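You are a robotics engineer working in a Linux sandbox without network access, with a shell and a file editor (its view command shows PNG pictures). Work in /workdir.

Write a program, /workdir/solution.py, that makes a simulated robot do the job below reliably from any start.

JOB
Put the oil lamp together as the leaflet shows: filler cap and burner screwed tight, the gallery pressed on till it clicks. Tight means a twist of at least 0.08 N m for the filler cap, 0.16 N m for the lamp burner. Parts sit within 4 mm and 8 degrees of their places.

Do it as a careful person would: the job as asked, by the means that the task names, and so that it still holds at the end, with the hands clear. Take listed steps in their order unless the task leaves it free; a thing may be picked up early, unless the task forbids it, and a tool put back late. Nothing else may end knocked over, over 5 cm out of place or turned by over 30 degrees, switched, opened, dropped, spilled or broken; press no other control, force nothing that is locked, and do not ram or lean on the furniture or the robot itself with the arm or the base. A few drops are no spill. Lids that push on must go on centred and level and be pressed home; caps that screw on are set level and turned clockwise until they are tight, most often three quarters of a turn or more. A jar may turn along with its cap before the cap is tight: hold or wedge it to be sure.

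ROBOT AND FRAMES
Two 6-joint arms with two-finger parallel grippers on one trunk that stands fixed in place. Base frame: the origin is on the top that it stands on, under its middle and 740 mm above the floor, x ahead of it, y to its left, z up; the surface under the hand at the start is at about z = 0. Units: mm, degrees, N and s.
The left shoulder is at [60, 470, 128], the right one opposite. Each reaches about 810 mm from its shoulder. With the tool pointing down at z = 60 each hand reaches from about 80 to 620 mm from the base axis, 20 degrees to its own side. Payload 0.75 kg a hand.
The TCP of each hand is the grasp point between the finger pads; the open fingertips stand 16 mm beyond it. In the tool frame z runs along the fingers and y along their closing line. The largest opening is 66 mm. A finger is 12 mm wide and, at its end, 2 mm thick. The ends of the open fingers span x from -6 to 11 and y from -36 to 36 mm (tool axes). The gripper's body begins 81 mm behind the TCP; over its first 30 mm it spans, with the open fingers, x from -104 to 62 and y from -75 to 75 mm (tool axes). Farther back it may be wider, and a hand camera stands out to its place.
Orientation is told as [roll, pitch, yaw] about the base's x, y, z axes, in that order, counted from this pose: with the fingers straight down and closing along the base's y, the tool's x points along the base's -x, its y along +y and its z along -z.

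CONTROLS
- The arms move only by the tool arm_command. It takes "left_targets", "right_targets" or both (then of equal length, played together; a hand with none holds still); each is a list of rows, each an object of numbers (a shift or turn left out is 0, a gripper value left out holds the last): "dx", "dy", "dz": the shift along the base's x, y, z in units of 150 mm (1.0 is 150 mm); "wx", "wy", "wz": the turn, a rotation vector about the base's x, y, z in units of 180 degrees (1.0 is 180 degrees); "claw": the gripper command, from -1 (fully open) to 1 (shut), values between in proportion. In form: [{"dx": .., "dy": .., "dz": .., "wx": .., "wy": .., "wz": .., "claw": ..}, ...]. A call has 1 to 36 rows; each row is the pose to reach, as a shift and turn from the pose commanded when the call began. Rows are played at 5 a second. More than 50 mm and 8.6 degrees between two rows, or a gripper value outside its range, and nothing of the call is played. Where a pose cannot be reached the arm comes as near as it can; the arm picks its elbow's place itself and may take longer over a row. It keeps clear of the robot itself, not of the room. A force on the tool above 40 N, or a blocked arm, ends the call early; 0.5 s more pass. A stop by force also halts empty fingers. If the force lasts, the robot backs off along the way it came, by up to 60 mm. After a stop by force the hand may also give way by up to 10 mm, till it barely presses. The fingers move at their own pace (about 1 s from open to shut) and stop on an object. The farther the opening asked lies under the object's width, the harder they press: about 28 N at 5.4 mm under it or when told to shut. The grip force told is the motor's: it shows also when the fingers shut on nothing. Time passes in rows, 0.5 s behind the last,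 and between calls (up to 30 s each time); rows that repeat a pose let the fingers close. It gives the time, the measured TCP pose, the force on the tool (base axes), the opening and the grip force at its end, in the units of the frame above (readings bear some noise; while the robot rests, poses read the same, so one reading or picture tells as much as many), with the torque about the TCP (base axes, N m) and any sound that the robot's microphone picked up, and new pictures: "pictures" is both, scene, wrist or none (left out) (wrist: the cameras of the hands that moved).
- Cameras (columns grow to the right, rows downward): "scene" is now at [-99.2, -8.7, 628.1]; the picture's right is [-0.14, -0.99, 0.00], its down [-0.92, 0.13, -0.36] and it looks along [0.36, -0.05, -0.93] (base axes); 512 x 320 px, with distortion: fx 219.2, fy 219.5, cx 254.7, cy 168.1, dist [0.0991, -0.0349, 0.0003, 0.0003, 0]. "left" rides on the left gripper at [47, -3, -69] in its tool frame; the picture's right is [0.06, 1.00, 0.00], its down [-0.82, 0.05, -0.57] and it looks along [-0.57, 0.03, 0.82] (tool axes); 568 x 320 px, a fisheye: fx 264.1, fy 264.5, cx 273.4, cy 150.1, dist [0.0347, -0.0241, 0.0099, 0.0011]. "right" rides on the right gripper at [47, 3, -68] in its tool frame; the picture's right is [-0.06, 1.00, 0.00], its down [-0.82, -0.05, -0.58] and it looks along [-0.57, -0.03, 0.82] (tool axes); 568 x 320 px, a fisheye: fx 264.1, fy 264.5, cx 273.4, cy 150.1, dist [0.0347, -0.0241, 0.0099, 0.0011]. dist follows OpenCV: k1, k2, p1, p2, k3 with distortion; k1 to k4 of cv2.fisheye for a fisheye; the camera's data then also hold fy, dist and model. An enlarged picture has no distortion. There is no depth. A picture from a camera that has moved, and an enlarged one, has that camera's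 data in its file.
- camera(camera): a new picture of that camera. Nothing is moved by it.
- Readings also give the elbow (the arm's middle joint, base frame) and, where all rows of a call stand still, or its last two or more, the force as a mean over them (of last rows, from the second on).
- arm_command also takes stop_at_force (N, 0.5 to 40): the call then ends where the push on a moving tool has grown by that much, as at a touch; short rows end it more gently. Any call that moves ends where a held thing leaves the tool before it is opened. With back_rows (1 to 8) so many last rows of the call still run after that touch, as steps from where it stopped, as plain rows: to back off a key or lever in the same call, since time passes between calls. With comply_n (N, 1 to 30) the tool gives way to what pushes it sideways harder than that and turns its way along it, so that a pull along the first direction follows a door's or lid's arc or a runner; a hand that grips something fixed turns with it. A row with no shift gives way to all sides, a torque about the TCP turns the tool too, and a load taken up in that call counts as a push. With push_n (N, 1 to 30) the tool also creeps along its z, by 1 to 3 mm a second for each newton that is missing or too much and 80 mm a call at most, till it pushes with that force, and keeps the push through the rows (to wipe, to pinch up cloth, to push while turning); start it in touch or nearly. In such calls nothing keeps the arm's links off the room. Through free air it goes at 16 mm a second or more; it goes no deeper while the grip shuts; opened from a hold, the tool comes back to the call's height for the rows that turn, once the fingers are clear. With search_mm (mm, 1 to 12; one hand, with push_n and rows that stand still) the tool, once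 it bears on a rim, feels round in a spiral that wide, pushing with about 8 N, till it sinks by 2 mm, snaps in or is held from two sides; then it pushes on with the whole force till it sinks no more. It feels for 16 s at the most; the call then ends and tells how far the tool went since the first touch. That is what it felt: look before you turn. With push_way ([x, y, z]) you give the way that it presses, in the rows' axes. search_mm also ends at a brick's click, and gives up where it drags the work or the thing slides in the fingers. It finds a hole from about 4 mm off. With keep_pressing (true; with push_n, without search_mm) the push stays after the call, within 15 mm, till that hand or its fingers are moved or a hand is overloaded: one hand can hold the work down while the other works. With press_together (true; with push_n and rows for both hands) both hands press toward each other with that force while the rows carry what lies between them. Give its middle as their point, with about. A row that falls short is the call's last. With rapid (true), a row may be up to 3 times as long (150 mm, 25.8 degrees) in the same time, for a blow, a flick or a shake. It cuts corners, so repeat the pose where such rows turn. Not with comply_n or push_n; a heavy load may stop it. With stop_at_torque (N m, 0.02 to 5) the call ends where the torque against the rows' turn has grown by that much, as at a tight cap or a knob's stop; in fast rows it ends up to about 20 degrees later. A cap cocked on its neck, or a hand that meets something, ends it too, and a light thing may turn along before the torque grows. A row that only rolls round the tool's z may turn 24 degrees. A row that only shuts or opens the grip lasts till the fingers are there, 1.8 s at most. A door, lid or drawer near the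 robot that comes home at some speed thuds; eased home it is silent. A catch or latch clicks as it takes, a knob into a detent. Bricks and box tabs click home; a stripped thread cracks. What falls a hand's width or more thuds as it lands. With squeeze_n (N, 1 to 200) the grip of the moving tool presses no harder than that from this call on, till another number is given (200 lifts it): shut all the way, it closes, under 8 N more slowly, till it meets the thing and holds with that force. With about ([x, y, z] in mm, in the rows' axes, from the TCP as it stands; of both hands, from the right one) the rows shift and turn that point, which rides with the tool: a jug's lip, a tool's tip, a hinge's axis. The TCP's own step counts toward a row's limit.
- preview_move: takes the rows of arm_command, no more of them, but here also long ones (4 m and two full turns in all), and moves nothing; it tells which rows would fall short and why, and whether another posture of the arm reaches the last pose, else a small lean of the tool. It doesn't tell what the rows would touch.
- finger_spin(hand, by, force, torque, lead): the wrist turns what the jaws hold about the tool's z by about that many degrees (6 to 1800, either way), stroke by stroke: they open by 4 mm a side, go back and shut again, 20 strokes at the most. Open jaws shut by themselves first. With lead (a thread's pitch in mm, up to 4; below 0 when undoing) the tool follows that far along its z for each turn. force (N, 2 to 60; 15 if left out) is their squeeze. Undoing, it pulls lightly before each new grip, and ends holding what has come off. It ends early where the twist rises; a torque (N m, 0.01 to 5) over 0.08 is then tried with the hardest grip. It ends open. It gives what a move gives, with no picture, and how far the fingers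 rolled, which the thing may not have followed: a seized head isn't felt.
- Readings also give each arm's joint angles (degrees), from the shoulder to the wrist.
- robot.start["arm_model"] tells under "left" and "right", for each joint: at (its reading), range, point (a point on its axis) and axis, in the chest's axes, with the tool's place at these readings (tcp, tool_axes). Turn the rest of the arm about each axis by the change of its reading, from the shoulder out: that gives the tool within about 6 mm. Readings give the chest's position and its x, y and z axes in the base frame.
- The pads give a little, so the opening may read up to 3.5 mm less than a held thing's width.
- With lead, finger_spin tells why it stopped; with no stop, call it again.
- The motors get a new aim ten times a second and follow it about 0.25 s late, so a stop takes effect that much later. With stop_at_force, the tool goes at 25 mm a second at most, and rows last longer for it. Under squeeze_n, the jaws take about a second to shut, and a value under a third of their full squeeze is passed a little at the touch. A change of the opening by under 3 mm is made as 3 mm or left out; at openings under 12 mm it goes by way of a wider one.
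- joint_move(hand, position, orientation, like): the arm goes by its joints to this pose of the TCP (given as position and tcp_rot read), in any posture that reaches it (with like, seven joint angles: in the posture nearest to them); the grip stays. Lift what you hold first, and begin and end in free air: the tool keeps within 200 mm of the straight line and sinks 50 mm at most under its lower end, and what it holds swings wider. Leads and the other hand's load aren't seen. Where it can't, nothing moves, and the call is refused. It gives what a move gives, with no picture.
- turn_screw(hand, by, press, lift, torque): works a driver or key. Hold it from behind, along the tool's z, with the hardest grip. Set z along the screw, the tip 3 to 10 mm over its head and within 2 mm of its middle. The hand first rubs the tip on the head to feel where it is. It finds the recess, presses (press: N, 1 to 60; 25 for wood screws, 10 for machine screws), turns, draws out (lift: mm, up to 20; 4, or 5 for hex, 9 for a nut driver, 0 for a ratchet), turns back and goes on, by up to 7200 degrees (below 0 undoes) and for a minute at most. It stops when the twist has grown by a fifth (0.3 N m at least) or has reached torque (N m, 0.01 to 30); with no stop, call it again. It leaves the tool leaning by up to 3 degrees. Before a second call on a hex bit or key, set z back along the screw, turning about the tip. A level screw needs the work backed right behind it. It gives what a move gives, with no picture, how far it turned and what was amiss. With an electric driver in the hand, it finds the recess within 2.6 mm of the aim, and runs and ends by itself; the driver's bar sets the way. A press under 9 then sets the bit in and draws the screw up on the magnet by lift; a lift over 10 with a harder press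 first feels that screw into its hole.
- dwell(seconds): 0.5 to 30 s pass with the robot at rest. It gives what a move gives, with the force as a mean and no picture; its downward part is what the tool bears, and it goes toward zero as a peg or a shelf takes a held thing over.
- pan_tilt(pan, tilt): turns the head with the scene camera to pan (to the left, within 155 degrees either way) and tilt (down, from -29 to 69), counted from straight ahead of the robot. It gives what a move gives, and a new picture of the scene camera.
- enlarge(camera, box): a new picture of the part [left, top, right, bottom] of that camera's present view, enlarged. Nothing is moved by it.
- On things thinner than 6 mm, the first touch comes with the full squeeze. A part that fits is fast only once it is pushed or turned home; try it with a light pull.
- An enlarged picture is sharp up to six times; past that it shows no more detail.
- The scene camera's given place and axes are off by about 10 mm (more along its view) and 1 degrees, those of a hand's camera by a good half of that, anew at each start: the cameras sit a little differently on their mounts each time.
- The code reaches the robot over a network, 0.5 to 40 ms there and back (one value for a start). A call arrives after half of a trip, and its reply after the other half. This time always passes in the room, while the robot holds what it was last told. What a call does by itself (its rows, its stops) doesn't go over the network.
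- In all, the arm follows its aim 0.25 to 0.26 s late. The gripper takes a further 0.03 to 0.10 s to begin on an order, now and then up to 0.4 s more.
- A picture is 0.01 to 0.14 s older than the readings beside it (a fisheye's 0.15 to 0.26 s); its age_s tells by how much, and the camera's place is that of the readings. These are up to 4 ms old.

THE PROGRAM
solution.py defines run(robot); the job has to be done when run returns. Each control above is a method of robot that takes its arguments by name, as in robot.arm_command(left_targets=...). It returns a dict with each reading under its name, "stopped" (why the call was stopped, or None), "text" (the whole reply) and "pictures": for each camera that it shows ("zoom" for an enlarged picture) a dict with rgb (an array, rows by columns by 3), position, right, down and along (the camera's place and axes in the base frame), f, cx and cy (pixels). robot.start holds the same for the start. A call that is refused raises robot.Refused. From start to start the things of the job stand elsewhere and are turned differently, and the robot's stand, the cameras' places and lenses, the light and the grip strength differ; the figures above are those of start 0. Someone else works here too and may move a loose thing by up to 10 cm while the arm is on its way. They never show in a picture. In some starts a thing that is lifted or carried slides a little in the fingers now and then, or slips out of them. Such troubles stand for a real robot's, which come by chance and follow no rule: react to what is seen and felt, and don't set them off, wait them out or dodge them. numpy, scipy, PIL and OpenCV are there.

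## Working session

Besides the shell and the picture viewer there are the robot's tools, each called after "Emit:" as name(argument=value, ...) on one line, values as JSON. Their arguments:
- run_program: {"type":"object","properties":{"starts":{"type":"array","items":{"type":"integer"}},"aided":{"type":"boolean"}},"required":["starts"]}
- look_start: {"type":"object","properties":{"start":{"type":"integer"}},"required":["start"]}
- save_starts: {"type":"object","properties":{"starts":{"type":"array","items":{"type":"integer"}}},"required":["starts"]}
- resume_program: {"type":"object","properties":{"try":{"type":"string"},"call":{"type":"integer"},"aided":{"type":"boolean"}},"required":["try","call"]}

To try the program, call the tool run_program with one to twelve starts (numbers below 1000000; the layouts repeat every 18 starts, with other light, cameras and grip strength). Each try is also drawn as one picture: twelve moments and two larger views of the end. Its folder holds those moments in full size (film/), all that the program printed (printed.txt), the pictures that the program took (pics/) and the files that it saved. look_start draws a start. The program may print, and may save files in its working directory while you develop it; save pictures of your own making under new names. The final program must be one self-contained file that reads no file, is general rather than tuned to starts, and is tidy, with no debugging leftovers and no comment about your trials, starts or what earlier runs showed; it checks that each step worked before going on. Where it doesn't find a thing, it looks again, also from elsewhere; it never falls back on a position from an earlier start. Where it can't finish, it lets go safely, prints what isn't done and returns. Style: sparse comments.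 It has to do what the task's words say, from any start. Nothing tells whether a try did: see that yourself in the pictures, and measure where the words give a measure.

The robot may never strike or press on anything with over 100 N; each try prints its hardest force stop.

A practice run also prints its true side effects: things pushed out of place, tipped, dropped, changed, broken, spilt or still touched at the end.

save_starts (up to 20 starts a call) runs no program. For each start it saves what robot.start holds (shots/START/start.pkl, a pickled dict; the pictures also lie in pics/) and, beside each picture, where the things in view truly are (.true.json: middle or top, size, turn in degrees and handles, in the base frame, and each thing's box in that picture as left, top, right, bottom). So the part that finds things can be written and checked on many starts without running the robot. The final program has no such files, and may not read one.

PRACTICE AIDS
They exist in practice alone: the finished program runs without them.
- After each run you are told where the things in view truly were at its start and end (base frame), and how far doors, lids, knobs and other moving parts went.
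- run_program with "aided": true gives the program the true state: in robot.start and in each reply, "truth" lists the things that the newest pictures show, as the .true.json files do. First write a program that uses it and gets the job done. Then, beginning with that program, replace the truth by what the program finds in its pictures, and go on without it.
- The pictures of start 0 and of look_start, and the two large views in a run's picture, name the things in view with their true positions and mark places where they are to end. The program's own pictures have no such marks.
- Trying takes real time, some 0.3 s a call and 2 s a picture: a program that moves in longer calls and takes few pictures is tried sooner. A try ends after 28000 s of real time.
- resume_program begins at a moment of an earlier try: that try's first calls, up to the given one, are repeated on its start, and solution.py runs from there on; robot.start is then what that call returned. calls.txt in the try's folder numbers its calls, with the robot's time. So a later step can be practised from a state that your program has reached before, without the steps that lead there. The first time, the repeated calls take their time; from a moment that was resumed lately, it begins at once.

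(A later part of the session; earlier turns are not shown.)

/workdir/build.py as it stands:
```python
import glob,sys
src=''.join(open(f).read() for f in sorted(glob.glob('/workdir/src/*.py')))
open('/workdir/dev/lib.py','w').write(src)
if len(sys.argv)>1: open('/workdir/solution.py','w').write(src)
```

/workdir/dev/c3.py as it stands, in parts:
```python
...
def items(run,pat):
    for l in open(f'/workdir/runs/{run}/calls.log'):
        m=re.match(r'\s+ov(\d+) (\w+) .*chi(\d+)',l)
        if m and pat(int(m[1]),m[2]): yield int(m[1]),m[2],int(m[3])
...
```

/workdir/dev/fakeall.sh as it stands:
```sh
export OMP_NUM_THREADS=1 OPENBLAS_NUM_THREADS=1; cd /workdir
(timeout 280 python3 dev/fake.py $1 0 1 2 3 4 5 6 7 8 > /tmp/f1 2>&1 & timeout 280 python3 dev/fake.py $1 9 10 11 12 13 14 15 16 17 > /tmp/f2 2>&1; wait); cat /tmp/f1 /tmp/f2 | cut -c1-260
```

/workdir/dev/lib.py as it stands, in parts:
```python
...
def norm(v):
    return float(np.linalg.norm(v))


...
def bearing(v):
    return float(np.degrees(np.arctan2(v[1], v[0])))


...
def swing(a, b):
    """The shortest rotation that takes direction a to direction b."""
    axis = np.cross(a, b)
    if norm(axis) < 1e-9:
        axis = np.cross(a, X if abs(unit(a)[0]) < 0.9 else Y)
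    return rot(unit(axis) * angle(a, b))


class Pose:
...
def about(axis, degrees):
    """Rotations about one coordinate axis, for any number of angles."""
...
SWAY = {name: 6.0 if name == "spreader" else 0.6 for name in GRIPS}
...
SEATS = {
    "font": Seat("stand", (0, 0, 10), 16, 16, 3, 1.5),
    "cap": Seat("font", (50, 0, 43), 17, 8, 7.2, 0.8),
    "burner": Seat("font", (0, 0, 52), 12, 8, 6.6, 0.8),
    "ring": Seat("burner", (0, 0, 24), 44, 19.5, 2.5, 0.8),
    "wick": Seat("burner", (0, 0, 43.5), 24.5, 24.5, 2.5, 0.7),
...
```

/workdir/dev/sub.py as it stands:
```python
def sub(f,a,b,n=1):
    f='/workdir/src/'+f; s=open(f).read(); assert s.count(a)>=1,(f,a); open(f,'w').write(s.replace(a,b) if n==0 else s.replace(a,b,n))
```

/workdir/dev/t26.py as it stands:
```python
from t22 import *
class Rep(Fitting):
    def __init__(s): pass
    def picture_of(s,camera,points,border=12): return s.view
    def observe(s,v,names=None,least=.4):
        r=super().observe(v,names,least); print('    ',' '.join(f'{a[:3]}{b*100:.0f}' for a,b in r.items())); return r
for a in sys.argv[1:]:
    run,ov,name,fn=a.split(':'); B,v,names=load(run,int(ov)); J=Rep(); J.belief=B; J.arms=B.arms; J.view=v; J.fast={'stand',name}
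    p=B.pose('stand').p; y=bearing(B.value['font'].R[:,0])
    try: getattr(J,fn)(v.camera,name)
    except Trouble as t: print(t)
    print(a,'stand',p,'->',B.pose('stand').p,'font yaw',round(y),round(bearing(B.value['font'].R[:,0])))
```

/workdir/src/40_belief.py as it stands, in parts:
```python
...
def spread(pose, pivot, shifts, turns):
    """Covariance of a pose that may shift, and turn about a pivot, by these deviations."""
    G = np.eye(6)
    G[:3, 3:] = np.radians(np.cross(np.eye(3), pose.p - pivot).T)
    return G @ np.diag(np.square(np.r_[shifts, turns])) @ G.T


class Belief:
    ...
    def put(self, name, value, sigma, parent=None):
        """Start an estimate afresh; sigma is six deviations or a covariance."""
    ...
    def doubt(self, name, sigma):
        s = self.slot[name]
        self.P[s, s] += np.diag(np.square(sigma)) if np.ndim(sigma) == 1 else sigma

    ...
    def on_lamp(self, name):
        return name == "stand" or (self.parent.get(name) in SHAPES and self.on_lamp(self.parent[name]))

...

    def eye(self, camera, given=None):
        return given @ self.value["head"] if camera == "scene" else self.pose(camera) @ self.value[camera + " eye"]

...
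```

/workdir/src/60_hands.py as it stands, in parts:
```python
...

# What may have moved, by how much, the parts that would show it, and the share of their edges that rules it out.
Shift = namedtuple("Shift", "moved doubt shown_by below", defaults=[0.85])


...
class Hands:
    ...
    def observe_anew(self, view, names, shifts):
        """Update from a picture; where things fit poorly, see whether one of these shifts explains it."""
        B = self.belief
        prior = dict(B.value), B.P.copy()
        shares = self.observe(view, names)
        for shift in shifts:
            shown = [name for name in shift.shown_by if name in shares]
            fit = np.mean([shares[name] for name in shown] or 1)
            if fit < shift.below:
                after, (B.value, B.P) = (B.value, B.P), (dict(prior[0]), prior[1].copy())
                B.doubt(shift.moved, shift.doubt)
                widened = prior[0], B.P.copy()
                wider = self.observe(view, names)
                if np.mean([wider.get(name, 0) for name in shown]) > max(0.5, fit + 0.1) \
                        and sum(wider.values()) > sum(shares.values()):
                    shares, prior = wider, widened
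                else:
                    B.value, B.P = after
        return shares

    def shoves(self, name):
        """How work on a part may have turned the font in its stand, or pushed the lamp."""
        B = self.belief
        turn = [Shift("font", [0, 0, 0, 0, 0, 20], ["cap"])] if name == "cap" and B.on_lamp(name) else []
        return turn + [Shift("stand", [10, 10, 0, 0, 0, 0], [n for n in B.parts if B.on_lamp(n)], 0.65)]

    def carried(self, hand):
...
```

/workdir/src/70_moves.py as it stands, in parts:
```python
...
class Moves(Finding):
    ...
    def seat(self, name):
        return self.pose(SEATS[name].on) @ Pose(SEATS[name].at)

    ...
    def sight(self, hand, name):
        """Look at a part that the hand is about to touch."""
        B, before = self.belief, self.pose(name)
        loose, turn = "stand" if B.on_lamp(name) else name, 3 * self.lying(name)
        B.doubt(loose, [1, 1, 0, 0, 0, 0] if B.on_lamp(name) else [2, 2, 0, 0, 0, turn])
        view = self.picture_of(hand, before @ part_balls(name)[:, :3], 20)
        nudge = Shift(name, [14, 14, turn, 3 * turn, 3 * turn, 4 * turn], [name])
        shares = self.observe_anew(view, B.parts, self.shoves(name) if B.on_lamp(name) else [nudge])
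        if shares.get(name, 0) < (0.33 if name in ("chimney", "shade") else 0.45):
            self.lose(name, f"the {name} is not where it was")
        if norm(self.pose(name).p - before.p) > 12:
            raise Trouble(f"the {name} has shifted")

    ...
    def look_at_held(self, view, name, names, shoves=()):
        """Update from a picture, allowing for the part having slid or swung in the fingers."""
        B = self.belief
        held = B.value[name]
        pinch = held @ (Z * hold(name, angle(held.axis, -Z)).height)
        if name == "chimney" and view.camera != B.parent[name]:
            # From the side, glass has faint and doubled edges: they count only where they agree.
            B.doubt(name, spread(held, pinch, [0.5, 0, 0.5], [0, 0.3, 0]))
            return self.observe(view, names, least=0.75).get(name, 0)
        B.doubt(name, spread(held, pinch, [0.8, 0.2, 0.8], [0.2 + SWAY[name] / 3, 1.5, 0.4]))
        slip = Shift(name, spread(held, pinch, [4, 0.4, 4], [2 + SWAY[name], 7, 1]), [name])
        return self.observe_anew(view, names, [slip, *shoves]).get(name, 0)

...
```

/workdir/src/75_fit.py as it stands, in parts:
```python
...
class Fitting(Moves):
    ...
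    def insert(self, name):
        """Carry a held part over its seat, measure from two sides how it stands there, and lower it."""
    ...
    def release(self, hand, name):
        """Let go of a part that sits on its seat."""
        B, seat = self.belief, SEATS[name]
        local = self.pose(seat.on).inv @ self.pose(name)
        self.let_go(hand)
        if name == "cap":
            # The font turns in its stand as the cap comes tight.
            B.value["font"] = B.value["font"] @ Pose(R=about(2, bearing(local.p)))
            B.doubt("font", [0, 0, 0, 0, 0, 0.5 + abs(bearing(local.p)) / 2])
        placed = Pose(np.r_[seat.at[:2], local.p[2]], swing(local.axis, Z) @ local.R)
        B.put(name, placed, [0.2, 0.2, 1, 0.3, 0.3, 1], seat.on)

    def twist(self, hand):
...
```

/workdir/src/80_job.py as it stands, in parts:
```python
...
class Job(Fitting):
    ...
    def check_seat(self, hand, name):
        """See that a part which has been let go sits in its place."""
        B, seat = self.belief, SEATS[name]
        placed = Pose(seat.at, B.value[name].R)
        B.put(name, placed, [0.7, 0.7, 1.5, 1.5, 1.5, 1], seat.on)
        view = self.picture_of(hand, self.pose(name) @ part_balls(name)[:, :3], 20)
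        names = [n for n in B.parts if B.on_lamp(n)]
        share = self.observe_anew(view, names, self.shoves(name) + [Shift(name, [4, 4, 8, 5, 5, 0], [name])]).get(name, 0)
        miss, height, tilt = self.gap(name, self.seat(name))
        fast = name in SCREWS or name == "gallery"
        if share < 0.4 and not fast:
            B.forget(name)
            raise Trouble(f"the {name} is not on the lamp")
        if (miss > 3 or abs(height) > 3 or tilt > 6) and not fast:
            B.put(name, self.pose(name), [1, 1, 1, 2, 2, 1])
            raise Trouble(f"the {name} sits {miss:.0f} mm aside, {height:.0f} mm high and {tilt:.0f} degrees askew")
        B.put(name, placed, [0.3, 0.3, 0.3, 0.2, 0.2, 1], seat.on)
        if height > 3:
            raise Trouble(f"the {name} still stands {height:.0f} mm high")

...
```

```bash
cd /workdir && cat > /tmp/e7.py <<'E'
import sys,re; sys.path.insert(0,'/workdir/dev')
from sub import sub
sub('60_hands.py','''# What may have moved, by how much, the parts that would show it, and the share of their edges that rules it out.
Shift = namedtuple("Shift", "moved doubt shown_by below", defaults=[0.85])
''','''# How far things may have moved, the parts that would show it, and the share of their edges that rules it out.
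Shift = namedtuple("Shift", "doubts shown_by below", defaults=[0.85])
''')
sub('60_hands.py','''                B.doubt(shift.moved, shift.doubt)
''','''                for name, sigma in shift.doubts.items():
                    B.doubt(name, sigma)
''')
sub('60_hands.py','''                    B.value, B.P = after
        return shares
''','''                    B.value, B.P = after
        B.follow_cap()
        return shares
''')
sub('60_hands.py','''        turn = [Shift("font", [0, 0, 0, 0, 0, 20], ["cap"])] if name == "cap" and B.on_lamp(name) else []
        return turn + [Shift("stand", [10, 10, 0, 0, 0, 0], [n for n in B.parts if B.on_lamp(n)], 0.65)]
''','''        lamp = [n for n in B.parts if B.on_lamp(n)]
        doubts = {"stand": [10, 10, 0, 0, 0, 0]} | ({"font": [0, 0, 0, 0, 0, 10]} if "cap" in lamp else {})
        turn = [Shift({"cap": [12, 12, 0, 0, 0, 0]}, ["cap"])] if name == "cap" and name in lamp else []
        return [Shift(doubts, lamp, 0.65)] + turn
''')
sub('70_moves.py','''Shift(name, [14, 14, turn, 3 * turn, 3 * turn, 4 * turn], [name])''','''Shift({name: [14, 14, turn, 3 * turn, 3 * turn, 4 * turn]}, [name])''')
sub('70_moves.py','''Shift(name, spread(held, pinch, [4, 0.4, 4], [2 + SWAY[name], 7, 1]), [name])''','''Shift({name: spread(held, pinch, [4, 0.4, 4], [2 + SWAY[name], 7, 1])}, [name])''')
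sub('80_job.py','''        share = self.observe_anew(view, names, self.shoves(name) + [Shift(name, [4, 4, 8, 5, 5, 0], [name])]).get(name, 0)
''','''        shifts = self.shoves(name) + [Shift({name: [4, 4, 8, 5, 5, 0]}, [name])]
        share = self.observe_anew(view, names, shifts).get(name, 0)
''')
sub('75_fit.py','''        if name == "cap":
            # The font turns in its stand as the cap comes tight.
            B.value["font"] = B.value["font"] @ Pose(R=about(2, bearing(local.p)))
            B.doubt("font", [0, 0, 0, 0, 0, 0.5 + abs(bearing(local.p)) / 2])
        placed = Pose(np.r_[seat.at[:2], local.p[2]], swing(local.axis, Z) @ local.R)
        B.put(name, placed, [0.2, 0.2, 1, 0.3, 0.3, 1], seat.on)
''','''        at = local.p if name == "cap" else np.r_[seat.at[:2], local.p[2]]
        B.put(name, Pose(at, swing(local.axis, Z) @ local.R), [0.2, 0.2, 1, 0.3, 0.3, 1], seat.on)
        B.follow_cap()
''')
sub('40_belief.py','''    def eye(self, camera, given=None):''','''    def follow_cap(self):
        """The font turns in its stand as the cap comes tight: keep its filler under the cap."""
        if "cap" in self.value and self.on_lamp("cap"):
            cap = self.value["cap"]
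            at, turn = np.r_[SEATS["cap"].at[:2], cap.p[2]], bearing(cap.p)
            if norm(cap.p - at) > 0.8:
                self.value["font"] = self.value["font"] @ Pose(R=about(2, turn))
                self.doubt("font", [0, 0, 0, 0, 0, 0.5 + abs(turn) / 3])
                self.put("cap", Pose(at, cap.R), [0.2, 0.2, 1, 0.3, 0.3, 1], "font")

    def eye(self, camera, given=None):''')
E
python3 /tmp/e7.py; python3 build.py; cd dev;  python3 t26.py 050_start178:48:cap:sight 050_start178:50:cap:sight 049_start146:44:cap:look_at_joint 049_start146:45:cap:sight 050_start178:58:burner:look_at_joint 050_start178:62:burner:look_at_joint
```

```text
     sta91 fon70 cap20
     sta38 fon29 cap66
     sta95 fon37 cap96
the cap has shifted
050_start178:48:cap:sight stand [173.1 -16.9   0. ] -> [173.3 -16.1   0. ] font yaw -52 -76
     sta32 fon40 cap95
     sta45 fon51 cap95
050_start178:50:cap:sight stand [164.9 -19.4   0. ] -> [164.8 -19.2   0. ] font yaw -65 -65
     fon69 cap22
     sta82 fon80 cap94
049_start146:44:cap:look_at_joint stand [164.   44.3  -0. ] -> [162.1  45.3  -0. ] font yaw 58 50
     fon20 cap97
     fon89 cap97
049_start146:45:cap:sight stand [163.6  44.6  -0. ] -> [162.8  44.7  -0. ] font yaw 57 49
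     fon44 cap90 bur83
     fon43 cap90 bur49
050_start178:58:burner:look_at_joint stand [165. -18.   0.] -> [165.6 -17.2   0. ] font yaw -72 -73
     fon40 cap63 bur80
     fon40 cap63 bur80
     fon74 cap68 bur80
050_start178:62:burner:look_at_joint stand [165.  -17.5   0. ] -> [173.9 -14.7   0. ] font yaw -72 -82
```

```bash
cd /workdir && cat solution.py && python3 build.py && wc -l src/*.py && ls
```

```text
import sys; sys.path.insert(0,'/workdir/dev')
from go import *
def run(robot): go(robot)
    83 src/10_geom.py
   208 src/20_arm.py
   154 src/30_vision.py
    63 src/35_parts.py
   283 src/40_belief.py
   207 src/45_scan.py
   190 src/50_room.py
   105 src/55_search.py
   258 src/60_hands.py
   245 src/65_find.py
   371 src/70_moves.py
   211 src/75_fit.py
   173 src/80_job.py
  2551 total
__pycache__
build.py
dev
keep
pics
runs
shots
solution.py
src
start0
tab.py
```

```bash
cd /workdir && bash dev/fakeall.sh 11 2>&1 | tail -25
```

```text
During handling of the above exception, another exception occurred:

Traceback (most recent call last):
  File "/workdir/dev/fake.py", line 78, in <module>
    with contextlib.redirect_stdout(o): J.assemble()
                                        ~~~~~~~~~~^^
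  File "/workdir/dev/lib.py", line 2545, in assemble
    self.leave()
    ~~~~~~~~~~^^
  File "/workdir/dev/lib.py", line 2527, in leave
    self.put_aside(name)
    ~~~~~~~~~~~~~~^^^^^^
  File "/workdir/dev/lib.py", line 2092, in put_aside
    self.set_down(name, [pose for spot in self.spots(name)[:8] for pose in spun(Pose(spot))])
    ~~~~~~~~~~~~~^^^^^^^^^^^^^^^^^^^^^^^^^^^^^^^^^^^^^^^^^^^^^^^^^^^^^^^^^^^^^^^^^^^^^^^^^^^^
  File "/workdir/dev/fake.py", line 55, in set_down
    super().set_down(n,t); s.put_at=s.pose(n)
    ~~~~~~~~~~~~~~~~^^^^^
  File "/workdir/dev/lib.py", line 2068, in set_down
    self.look_at_held(self.picture_of(hand, self.pose(name) @ part_balls(name)[:, :3]), name, B.parts)
    ~~~~~~~~~~~~~~~~~^^^^^^^^^^^^^^^^^^^^^^^^^^^^^^^^^^^^^^^^^^^^^^^^^^^^^^^^^^^^^^^^^^^^^^^^^^^^^^^^^
  File "/workdir/dev/lib.py", line 2024, in look_at_held
    if name == "chimney" and view.camera != B.parent[name]:
                             ^^^^^^^^^^^
AttributeError: 'NoneType' object has no attribute 'camera'
```

```bash
cd /workdir && cat dev/fake.py && cat dev/fakeall.sh && cat src/70_moves.py
```

```text
"""Kinematic stand-in: checks planning on the layouts, no pictures."""
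import sys,json,glob; sys.path.insert(0,'/workdir/dev')
from harness import *
import lib
class Robot:
    class Refused(Exception): pass
    def __init__(s,i): s.start=pickle.load(open(f'/workdir/shots/{i}/start.pkl','rb'))
def setq(a,q):
    p=forward(a.side,q); S=a.link.state
    S[a.name+'_position']=p.p+a.shoulder; S[a.name+'_tcp_rot']=Rotation.from_matrix(p.R@DOWN).as_euler('xyz',degrees=True)
    S[a.name+'_joint angles']=np.insert(q,2,0); a.aim=p
def fplay(a,path,hold=2,opening=None,**k):
    setq(a,path[-1]); a.link.rows+=len(path)
    if opening is not None: a.link.state[a.name+'_opening']=opening
def fsettle(a,opening=None,**k):
    if opening is not None: a.link.state[a.name+'_opening']=opening
def froll(a,deg,step,**k):
    q=a.q; q[5]-=a.side*deg; setq(a,q)
Arm.play=fplay; Arm.settle=fsettle; Arm.roll=froll; Arm.send=lambda *a,**k:None
class Fake(Job):
    def __init__(s,i,rng=None,wild=False):
        super().__init__(Robot(i)); s.wild=wild; s.link.rows=0; s.log=[]; s.rng=rng
        T={}
        for f in glob.glob(f'/workdir/runs/03[67]_start{i+18}/tiles.pkl'): T=pickle.load(open(f,'rb'))[1]
        s.T=T
        if rng:
            for h in SIDES:
                s.belief.value[h+' joints']=rng.normal(size=6)*[.3,.4,.4,1.5,2,2]
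                s.belief.value[h+' base']=s.belief.value[h+' base'].shifted(rng.normal(size=3)*[6,3,2])
    def overview(s,pan): return None
    def identify(s,view):
        T=s.T
        for n in SHAPES:
            t=T[n]
            if t['tilt']<30: s.belief.put(n,Pose(np.r_[t['centre'][:2],0],about(2,t['yaw'])),[1]*6)
            else:
                r=rests(n)[1]; hd=s.rng.uniform(0,360) if s.wild else t['yaw']-57; R=about(2,hd); p=Pose(R=R)@r; m=p@(Z*34); s.belief.put(n,p.shifted((np.array(t['centre'])-m)*[1,1,0]),[1]*6)
        s.landmarks={'leaflet':0,'block':0}; s.furnish()
    def landmark(s,n,h):
        c=np.array(s.T[n]['centre'],float)
        return c if n=='block' else np.array([[c[0]-93,c[1]+y,0] for y in (-210,0,220)])
    def picture(s,*a): return None
    def observe(s,v,names=None): return {n:1 for n in s.belief.parts}
    def refresh(s): return False
    def find_fingers(s,h): return 1
    def mark(s,n): s.belief.marked.add(n)
    def creep(s,hand,goal,line,point=(0,0,0),push=5):
        s.glide(hand,goal); return 0
    def shut(s,hand,n):
        s.arms[hand].settle=lambda *a,**k:None; s.link.state[hand+'_opening']=hold(n,angle((s.pose(hand).inv@s.pose(n)).axis,-Z)).width-1.5
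        r=super().shut(hand,n); del s.arms[hand].settle; return r
    def move_clear(s,n):
        s.log.append('CLEAR'); super().move_clear(n)
    def set_down(s,n,t):
        super().set_down(n,t); s.put_at=s.pose(n)
    def retrieve(s,n):
        p=s.put_at; m=Z*HEIGHT[n]/2; r=min(rests(n),key=lambda r:abs(angle(r.axis,Z)-angle(p.axis,Z))).turned(about(2,bearing(p.axis)),0)
        s.belief.put(n,r.shifted((p@m-r@m)*[1,1,0]),[1]*6)
    def take(s,n,plan):
        s.log.append(f'{n[:3]}:{plan.hand[0].upper()}{angle(plan.grip.axis,-Z):.0f}'); super().take(n,plan)
    def watch(s,h,n):
        r=super().watch(h,n); s.log[-1]+='' if r else '(blind)'; return r
    def press(s,*a): pass
    def stroke(s,hand,n):
        sp=s.roll_room(hand,n)[0]-25; s.arms[hand].roll(max(sp,0),8); s.turned=getattr(s,'turned',0)+max(sp,0); s.k=getattr(s,'k',0)+1
        if s.turned>1080: s.log[-1]+=f'x{s.k}e{s.arms[hand].q[2]:.0f}'; s.turned=s.k=0; return True
        return False
    def tighten(s,*a): return 1
    def snap(s,n):
        h=super().snap(n); s.link.heard='snap'; s.log[-1]+=f'+{h[0]}{angle(s.pose(h).axis,-Z):.0f}'; return h
    def check_seat(s,h,n): s.belief.put(n,Pose(SEATS[n].at,s.belief.value[n].R),[.3]*6,SEATS[n].on)
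HEAD={}
if __name__=='__main__':
    import io,contextlib
    seed=int(sys.argv[1])
    for i in map(int,sys.argv[2:]):
        t=time.time(); J=Fake(i,np.random.default_rng(seed*100+i),seed>=10); o=io.StringIO()
        with contextlib.redirect_stdout(o): J.assemble()
        print(i,f'{time.time()-t:.0f}s',J.link.rows,' '.join(J.log),*[l for l in o.getvalue().split('\n') if l and 'is on' not in l and 'put together' not in l][:4],flush=True)
export OMP_NUM_THREADS=1 OPENBLAS_NUM_THREADS=1; cd /workdir
(timeout 280 python3 dev/fake.py $1 0 1 2 3 4 5 6 7 8 > /tmp/f1 2>&1 & timeout 280 python3 dev/fake.py $1 9 10 11 12 13 14 15 16 17 > /tmp/f2 2>&1; wait); cat /tmp/f1 /tmp/f2 | cut -c1-260


# ---------------------------------------------------------------- picking up and putting down

Plan = namedtuple("Plan", "hand grip target")
YAWS = np.arange(-180, 180, 15.0)
STAND_OFF, LIFT = 55.0, 30.0
RAISING_TILTS = (66, 62, 70, 58, 50, 44, -44, -50, -54)
TIPPING_TILTS = (-135, -128, -140, -120, 135, 128)


def hold(name, tilt):
    return FROM_THE_FOOT.get(name, GRIPS[name]) if abs(tilt) > 100 else GRIPS[name]


def grip_pose(name, yaw, tilt):
    """The tool's pose in the frame of the part that it holds."""
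    R, grip = tool_axes(yaw, tilt), hold(name, tilt)
    cos, sin = heading(tilt)[:2]
    corner = (14.5 - grip.depth) * (max(cos, 0) - 1) + max(8.3 * sin, -3 * sin)
    return Pose(Z * (grip.height + corner) - R @ (Z * grip.depth), R)


def backed(tool, distance):
    return tool.shifted(-distance * tool.axis)


def loose_opening(name, tilt=0):
    return min(FULL_OPEN, hold(name, tilt).width + 14) if name in GRIPS else 0.0


def spun(pose):
    return [pose @ Pose(R=about(2, yaw)) for yaw in YAWS]


def laid_out(name, pose, spots):
    """A lying pose, moved to the first of these spots and turned every way."""
    middle = pose @ (Z * GRIPS[name].height) * [1, 1, 0]
    return [pose.turned(about(2, yaw), middle).shifted(spot - middle) for spot in spots[:20] for yaw in YAWS[::2]]


def indifferent(plan):
    return 0.0


class Moves(Finding):
    def __init__(self, robot):
        super().__init__(robot)
        self.snags = {hand: [] for hand in SIDES}
        self.origin, self.width = None, 0.0
        self.fast = {"stand"}

    def seat(self, name):
        return self.pose(SEATS[name].on) @ Pose(SEATS[name].at)

    def lying(self, name):
        return 30 < angle(self.pose(name).axis, Z) < 150

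    def inverted(self, name):
        return angle(self.pose(name).axis, Z) >= 150

    def merits(self, hand, name, tools, rise, opening=None, patience=np.inf):
        """How well the hand can come, go and rise at these poses; less where it has failed before."""
        p, R = np.array([t.p for t in tools]), np.array([t.R for t in tools])
        stops = [p, p - R[..., 2] * STAND_OFF / 2, p - R[..., 2] * STAND_OFF, p + Z * rise]
        q = np.array([self.belief.joints(hand, at, R) for at in stops])
        room = slack(q).min(0)
        room[~(np.ptp(q, axis=0).max(1) < 70)] = -99
        clear = np.full(len(p), -99.0)
        if (room > 3).any():
            clear[room > 3] = np.min([self.room.clearance(hand, each[room > 3], opening or loose_opening(name),
                                                          skip=[name], tips=False, alone=True) for each in q], 0)
        stretch = np.nan_to_num(q[..., 2].min(0))
        snagged = np.zeros(len(p))
        for snag in self.snags[hand]:
            snagged += (np.linalg.norm(p - snag.p, axis=1) < 40) * ramp(np.einsum("nij,ij->n", R, snag.R), 2.7, 3)
        merit = room.clip(0, 20) / 20 + clear.clip(0, 20) / 10 + stretch.clip(0, 55) / 30 - snagged
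        return np.where((clear > 3) & (snagged < patience), merit, -np.inf)

    def grips(self, name, part, tilt):
        yaws = np.arange(-180, 180, 60.0) if name == "ring" else YAWS
        if 30 < angle(part.axis, Z) < 150:
            yaws = bearing(part.R.T @ Z) + np.array([0, 180, 14, -14, 166, -166])
        return [grip_pose(name, yaw, tilt) for yaw in yaws]

    def reach(self, hand, name, part, tilts, rise=LIFT):
        """The merit of the best grip on a part at this pose."""
        return max(self.merits(hand, name, [part @ grip for grip in self.grips(name, part, tilt)], rise).max()
                   for tilt in tilts)

    def gets_to(self, name, plan):
        start, goal = (self.joints(plan.hand, pose)
                       for pose in (parking(plan.hand), backed(self.pose(name) @ plan.grip, STAND_OFF)))
        return self.room.route(plan.hand, start, goal, FULL_OPEN, alone=True) is not None

    def first_reached(self, name, rated):
        """The best of these rated plans to which there is a clear way."""
        for _, plan in sorted(rated, key=lambda r: -r[0])[:40]:
            if self.gets_to(name, plan):
                return plan
        self.snags = {hand: [] for hand in SIDES}
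        self.lose(name, f"no way to reach the {name}")

    def handiest(self, name, grips, liking=indifferent):
        """The hand, and the one of these poses on a part, that suit best."""
        part, found = self.pose(name), []
        for hand, arm in self.arms.items():
            for grip, merit in zip(grips, self.merits(hand, name, [part @ grip for grip in grips], 0)):
                if merit > -np.inf:
                    plan = Plan(hand, grip, part)
                    found.append((merit + liking(plan) - np.abs(self.joints(hand, part @ grip) - arm.q).max() / 300, plan))
        return self.first_reached(name, found)

    def plans(self, name, targets, rise, tilts, liking):
        """Ways to take a part to one of the targets, the best first."""
        part, found = self.pose(name), []
        for hand in SIDES if targets else ():
            for rank, tilt in enumerate(tilts):
                grips, opening = self.grips(name, part, tilt), loose_opening(name, tilt)
                take = self.merits(hand, name, [part @ grip for grip in grips], LIFT, opening, patience=1.4)
                if take.max() == -np.inf:
                    continue
                ends = [target @ grip for target in targets for grip in self.grips(name, target, tilt)]
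                put = self.merits(hand, name, ends, rise, opening)
                starts = {i: self.joints(hand, part @ grips[i]) for i in np.argsort(-take)[:12] if take[i] > -np.inf}
                goals = {j: self.joints(hand, ends[j]) for j in np.argsort(-put)[:24] if put[j] > -np.inf}
                for i, j in product(starts, goals):
                    plan = Plan(hand, grips[i], ends[j] @ grips[i].inv)
                    turn = np.abs(goals[j] - starts[i]).max()
                    found.append((take[i] + put[j] + liking(plan) - 0.25 * rank - turn / 300, plan))
        return [plan for _, plan in sorted(found, key=lambda f: -f[0])]

    def choose(self, name, targets, rise, tilts, liking=indifferent):
        """The best plan with a clear way for the load."""
        part = self.pose(name)
        for plan in self.plans(name, targets, rise, tilts, liking)[:30]:
            start, goal = (self.joints(plan.hand, (pose @ plan.grip).shifted(Z * up))
                           for pose, up in ((part, self.lift(name)), (plan.target, rise)))
            load = [(name, plan.grip.inv)]
            if self.room.route(plan.hand, start, goal, GRIPS[name].width, load, alone=True) is not None \
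                    and self.gets_to(name, plan):
                return plan
        return None

    def sight(self, hand, name):
        """Look at a part that the hand is about to touch."""
        B, before = self.belief, self.pose(name)
        loose, turn = "stand" if B.on_lamp(name) else name, 3 * self.lying(name)
        B.doubt(loose, [1, 1, 0, 0, 0, 0] if B.on_lamp(name) else [2, 2, 0, 0, 0, turn])
        view = self.picture_of(hand, before @ part_balls(name)[:, :3], 20)
        nudge = Shift({name: [14, 14, turn, 3 * turn, 3 * turn, 4 * turn]}, [name])
        shares = self.observe_anew(view, B.parts, self.shoves(name) if B.on_lamp(name) else [nudge])
        if shares.get(name, 0) < (0.33 if name in ("chimney", "shade") else 0.45):
            self.lose(name, f"the {name} is not where it was")
        if norm(self.pose(name).p - before.p) > 12:
            raise Trouble(f"the {name} has shifted")

    def reach_for(self, name, plan, opening, run_up=18):
        """Bring the hand to a short way before its place on a part. Returns that place."""
        hand = plan.hand
        self.park(OTHER[hand])
        self.travel(hand, backed(self.pose(name) @ plan.grip, STAND_OFF), FULL_OPEN)
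        if not self.belief.on_lamp(name) and self.refresh():
            raise Trouble("things have been moved")
        self.sight(hand, name)
        goal = self.pose(name) @ plan.grip
        self.approach(hand, goal, goal.axis, run_up, opening=opening)
        self.sight(hand, name)
        return self.pose(name) @ plan.grip

    def lose(self, name, why):
        """Give up a step, and the belief of where a loose part is."""
        if name not in self.fast:
            self.belief.forget(name)
        raise Trouble(why)

    def shut(self, hand, name):
        """Shut the fingers on a part. Returns its pose in the tool's frame."""
        if norm(self.arms[hand].reading("wrist_force")) > 12:
            self.arms[hand].settle()
        self.arms[hand].settle(0.0, squeeze_n=200)
        self.origin, self.width = self.pose(name), self.arms[hand].opening
        return self.pose(hand).inv @ self.origin

    def close_on(self, hand, name):
        B, held = self.belief, self.shut(hand, name)
        grip = hold(name, angle(held.axis, -Z))
        if abs(self.width + 1.5 - grip.width) > 3.5:
            self.lose(name, f"the fingers missed the {name}")
        middle = held @ (Z * grip.height)
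        held = held.turned(swing(held.axis, held.axis * [1, 0, 1]), middle).shifted(-middle * Y)
        B.put(name, held, spread(held, middle, [0.8, 0.4, 0.8], [SWAY[name], 0.8, 0.8]), hand)

    def grasp(self, name, plan):
        goal = self.reach_for(name, plan, loose_opening(name, angle(plan.grip.axis, -Z)))
        if self.creep(plan.hand, goal, goal.axis) > 4:
            self.lose(name, f"the fingers caught on the way to the {name}")
        self.close_on(plan.hand, name)

    def lift(self, name):
        """How far a part has to rise to be clear of the table, and of the lamp if it lies on or round that."""
        B, points = self.belief, self.pose(name) @ part_balls(name)[:, :3]
        aside = norm((points.mean(0) - self.pose("stand").p)[:2]) - RADIUS[name]
        tops = [self.pose(other).p[2] + HEIGHT[other] for other in B.parts if B.on_lamp(other) and RADIUS[other] > aside + 3]
        return max([LIFT] + [top + 10 - points[:, 2].min() for top in tops])

    def raise_held(self, hand, name):
        self.arms[hand].load = GRIPS[name].mass
        self.glide(hand, self.pose(hand).shifted(Z * self.lift(name)), 8)
        self.check_grip(hand, name)

    def take(self, name, plan):
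        self.grasp(name, plan)
        self.raise_held(plan.hand, name)

    def grips_still(self, hand):
        return self.arms[hand].opening > max(2.5, self.width - 6.5)

    def check_grip(self, hand, name):
        if not self.grips_still(hand):
            raise Trouble(f"the {name} slipped out")

    def look_at_held(self, view, name, names, shoves=()):
        """Update from a picture, allowing for the part having slid or swung in the fingers."""
        B = self.belief
        held = B.value[name]
        pinch = held @ (Z * hold(name, angle(held.axis, -Z)).height)
        if name == "chimney" and view.camera != B.parent[name]:
            # From the side, glass has faint and doubled edges: they count only where they agree.
            B.doubt(name, spread(held, pinch, [0.5, 0, 0.5], [0, 0.3, 0]))
            return self.observe(view, names, least=0.75).get(name, 0)
        B.doubt(name, spread(held, pinch, [0.8, 0.2, 0.8], [0.2 + SWAY[name] / 3, 1.5, 0.4]))
        slip = Shift({name: spread(held, pinch, [4, 0.4, 4], [2 + SWAY[name], 7, 1])}, [name])
        return self.observe_anew(view, names, [slip, *shoves]).get(name, 0)

    def carry(self, name, targets, rise, liking=indifferent):
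        """Carry a held part to hover over the target that suits its grip best. Returns that target."""
        hand, grip = self.belief.parent[name], self.belief.value[name].inv
        arm = self.arms[hand]
        self.park(OTHER[hand])
        goals = [self.joints(hand, (target @ grip).shifted(Z * rise)) for target in targets]
        merit = self.merits(hand, name, [target @ grip for target in targets], rise)
        for i in np.flatnonzero(merit > -np.inf):
            merit[i] += liking(Plan(hand, grip, targets[i])) - np.abs(goals[i] - arm.q).max() / 300
        for i in np.argsort(-merit)[:min(12, (merit > -np.inf).sum())]:
            if self.room.route(hand, arm.q, goals[i], arm.opening, self.carried(hand)) is not None:
                self.travel(hand, goals[i])
                self.check_grip(hand, name)
                return targets[i]
        raise Trouble(f"no way to carry the {name}")

    def over(self, name, target, height):
        """The tool's pose that holds the part at this height over the target, unturned."""
        part = self.pose(name)
        return Pose(target.p + Z * height, swing(part.axis, target.axis) @ part.R) @ self.belief.value[name].inv

    def gap(self, name, target):
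        """Sideways miss, height and tilt of a part against the target."""
        local = target.inv @ self.pose(name)
        return norm(local.p[:2]), local.p[2], angle(local.axis, Z)

    def let_go(self, hand):
        self.arms[hand].settle(min(FULL_OPEN, self.arms[hand].opening + 15))
        self.arms[hand].load = 0.0

    def back_off(self, hand):
        self.glide(hand, backed(self.pose(hand), STAND_OFF), 8)

    def set_down(self, name, targets):
        B, hand = self.belief, self.belief.parent[name]
        target = self.carry(name, targets, LIFT)
        self.look_at_held(self.picture_of(hand, self.pose(name) @ part_balls(name)[:, :3]), name, B.parts)
        self.approach(hand, self.over(name, target, 0), -Z, 8)
        self.creep(hand, self.over(name, target, -2.5), -Z, B.value[name].p)
        self.check_grip(hand, name)
        pose = self.pose(name)
        self.let_go(hand)
        B.put(name, Pose(np.r_[pose.p[:2], target.p[2]], swing(pose.axis, target.axis) @ pose.R),
              [2, 2, 0.5, 1, 1, 4] if self.lying(name) else [1.5, 1.5, 0.01, 0.01, 0.01, 2])
        self.back_off(hand)

    def spots(self, name):
        """Bare places on the table, the roomy and near ones first."""
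        grid = np.array([(x, y, 0) for x in range(90, 540, 30) for y in range(-330, 331, 30)], float)
        free = self.room.free(grid, name) - RADIUS[name]
        order = np.argsort(np.linalg.norm(grid - self.pose(name).p, axis=1) / 12 - free.clip(0, 70))
        found = []
        for spot in grid[order[free[order] > 25]]:
            if all(norm(spot - other) > 50 for other in found):
                found.append(spot)
        return found

    def put_aside(self, name):
        """Stand a held part on the table, or else put it back where it was taken from."""
        try:
            self.set_down(name, [pose for spot in self.spots(name)[:8] for pose in spun(Pose(spot))])
        except Trouble:
            if not self.belief.holder(name) or not self.grips_still(self.belief.holder(name)):
                raise
            self.set_down(name, [self.origin])

    def relay(self, name, tilts, rise):
        """Bring a part one step nearer to standing where a hand can take it to its seat."""
        part, spots = self.pose(name), self.spots(name)
        hands = [hand for hand in SIDES if self.reach(hand, name, self.seat(name), tilts, rise) > -np.inf]
        if not hands:
            raise Trouble(f"no hand reaches the {name}'s place")
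        ways = [([Pose(spot) for spot in spots], RAISING_TILTS if self.lying(name) else LEANS, hands, tilts[:1])]
        if self.inverted(name):
            ways = [(laid_out(name, rest, spots), TIPPING_TILTS, SIDES, (62, 46)) for rest in rests(name)
                    if abs(rest.axis[2]) < 0.6]
        elif self.lying(name):
            lying = laid_out(name, part, spots)
            turning = angle(part.axis, Z) + np.array([-10, 0, -20, 10, -30, 20, 30, -40, 40, 50])
            ways.append((lying, turning, SIDES, (62, 46)))
            if all(self.reach(hand, name, part, turning[:1]) <= 3 for hand in SIDES):
                ways.append((lying, turning, SIDES, turning[:1]))
        for poses, now, hands, then in ways:
            suited = (pose for pose in poses
                      if self.roomy(name, pose) and any(self.reach(hand, name, pose, then) > 3 for hand in hands))
            for batch in iter(lambda: list(islice(suited, 12)), []):
                plan = self.choose(name, batch, LIFT, now)
                if plan is not None:
                    self.take(name, plan)
                    self.set_down(name, spun(plan.target) if plan.target.axis[2] > 0.99 else [plan.target])
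                    if name in ("cap", "gallery") and abs(part.axis[2]) < 0.9:
                        # From the side, these look much the same either way up.
                        self.find_anew(name)
                    return
        self.move_clear(name)

    def roomy(self, name, pose):
        return self.room.free(pose @ part_balls(name)[:, :3] * [1, 1, 0], name).min() > 12

    def pinches(self, name):
        """Any holds on a fallen part that will do to move it, by the opening that they need."""
        part, found = self.pose(name), {}
        outline = np.vstack([np.linspace(s.a, s.b, 30).reshape(-1, 2) for s in SHAPES[name]])
        for height in np.linspace(0.1, 0.9, 9) * HEIGHT[name]:
            across = 2 * outline[np.abs(outline[:, 1] - height) < 7, 0].max()
            for yaw, tilt in product(YAWS, (0, 20, -20, 40, 55)):
                R = tool_axes(yaw, tilt)
                askew = abs(R[:, 1] @ part.axis)
                width = across if askew < 0.27 else askew * HEIGHT[name] + 2 * RADIUS[name] * np.sqrt(1 - askew ** 2)
                if width < 56 and (askew < 0.27 or abs(height - HEIGHT[name] / 2) < 1):
                    tool = Pose(part @ (Z * height) - 8 * R[:, 2], R)
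                    lowest = min((tool @ np.array([x, 0, 14.5]))[2] for x in (-3, 8.5))
                    opening = min(FULL_OPEN, 5 * round(width / 5) + 12)
                    found.setdefault(opening, []).append(part.inv @ tool.shifted(Z * max(0, 2.5 - lowest)))
        return found

    def move_clear(self, name):
        """Take a part that no proper grip gets at in any way, and put it down in the open."""
        B, part, pinches, found = self.belief, self.pose(name), self.pinches(name), []
        middle = Z * HEIGHT[name] / 2
        for (opening, grips), hand in product(pinches.items(), SIDES):
            merits = self.merits(hand, name, [part @ grip for grip in grips], self.lift(name), opening, patience=1.4)
            found += [(merit - norm(grip.p - middle) / 60 - opening / 40 - abs(grip.R[2, 1]), Plan(hand, grip, part))
                      for merit, grip in zip(merits, grips) if merit > -np.inf]
        plan = self.first_reached(name, found)
        resting = part.shifted(-Z * (part @ part_balls(name)[:, :3])[:, 2].min())
        targets = [pose for pose in laid_out(name, resting, self.spots(name)[:8]) if self.roomy(name, pose)]
        goal = self.reach_for(name, plan, next(opening for opening in pinches if plan.grip in pinches[opening]))
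        self.creep(plan.hand, goal, goal.axis)
        held = self.shut(plan.hand, name)
        if not self.grips_still(plan.hand):
            self.lose(name, f"the fingers missed the {name}")
        B.put(name, held, spread(held, 0, [2, 2, 2], [5, 5, 5]), plan.hand)
        self.raise_held(plan.hand, name)
        self.set_down(name, targets)
        self.find_anew(name)
```

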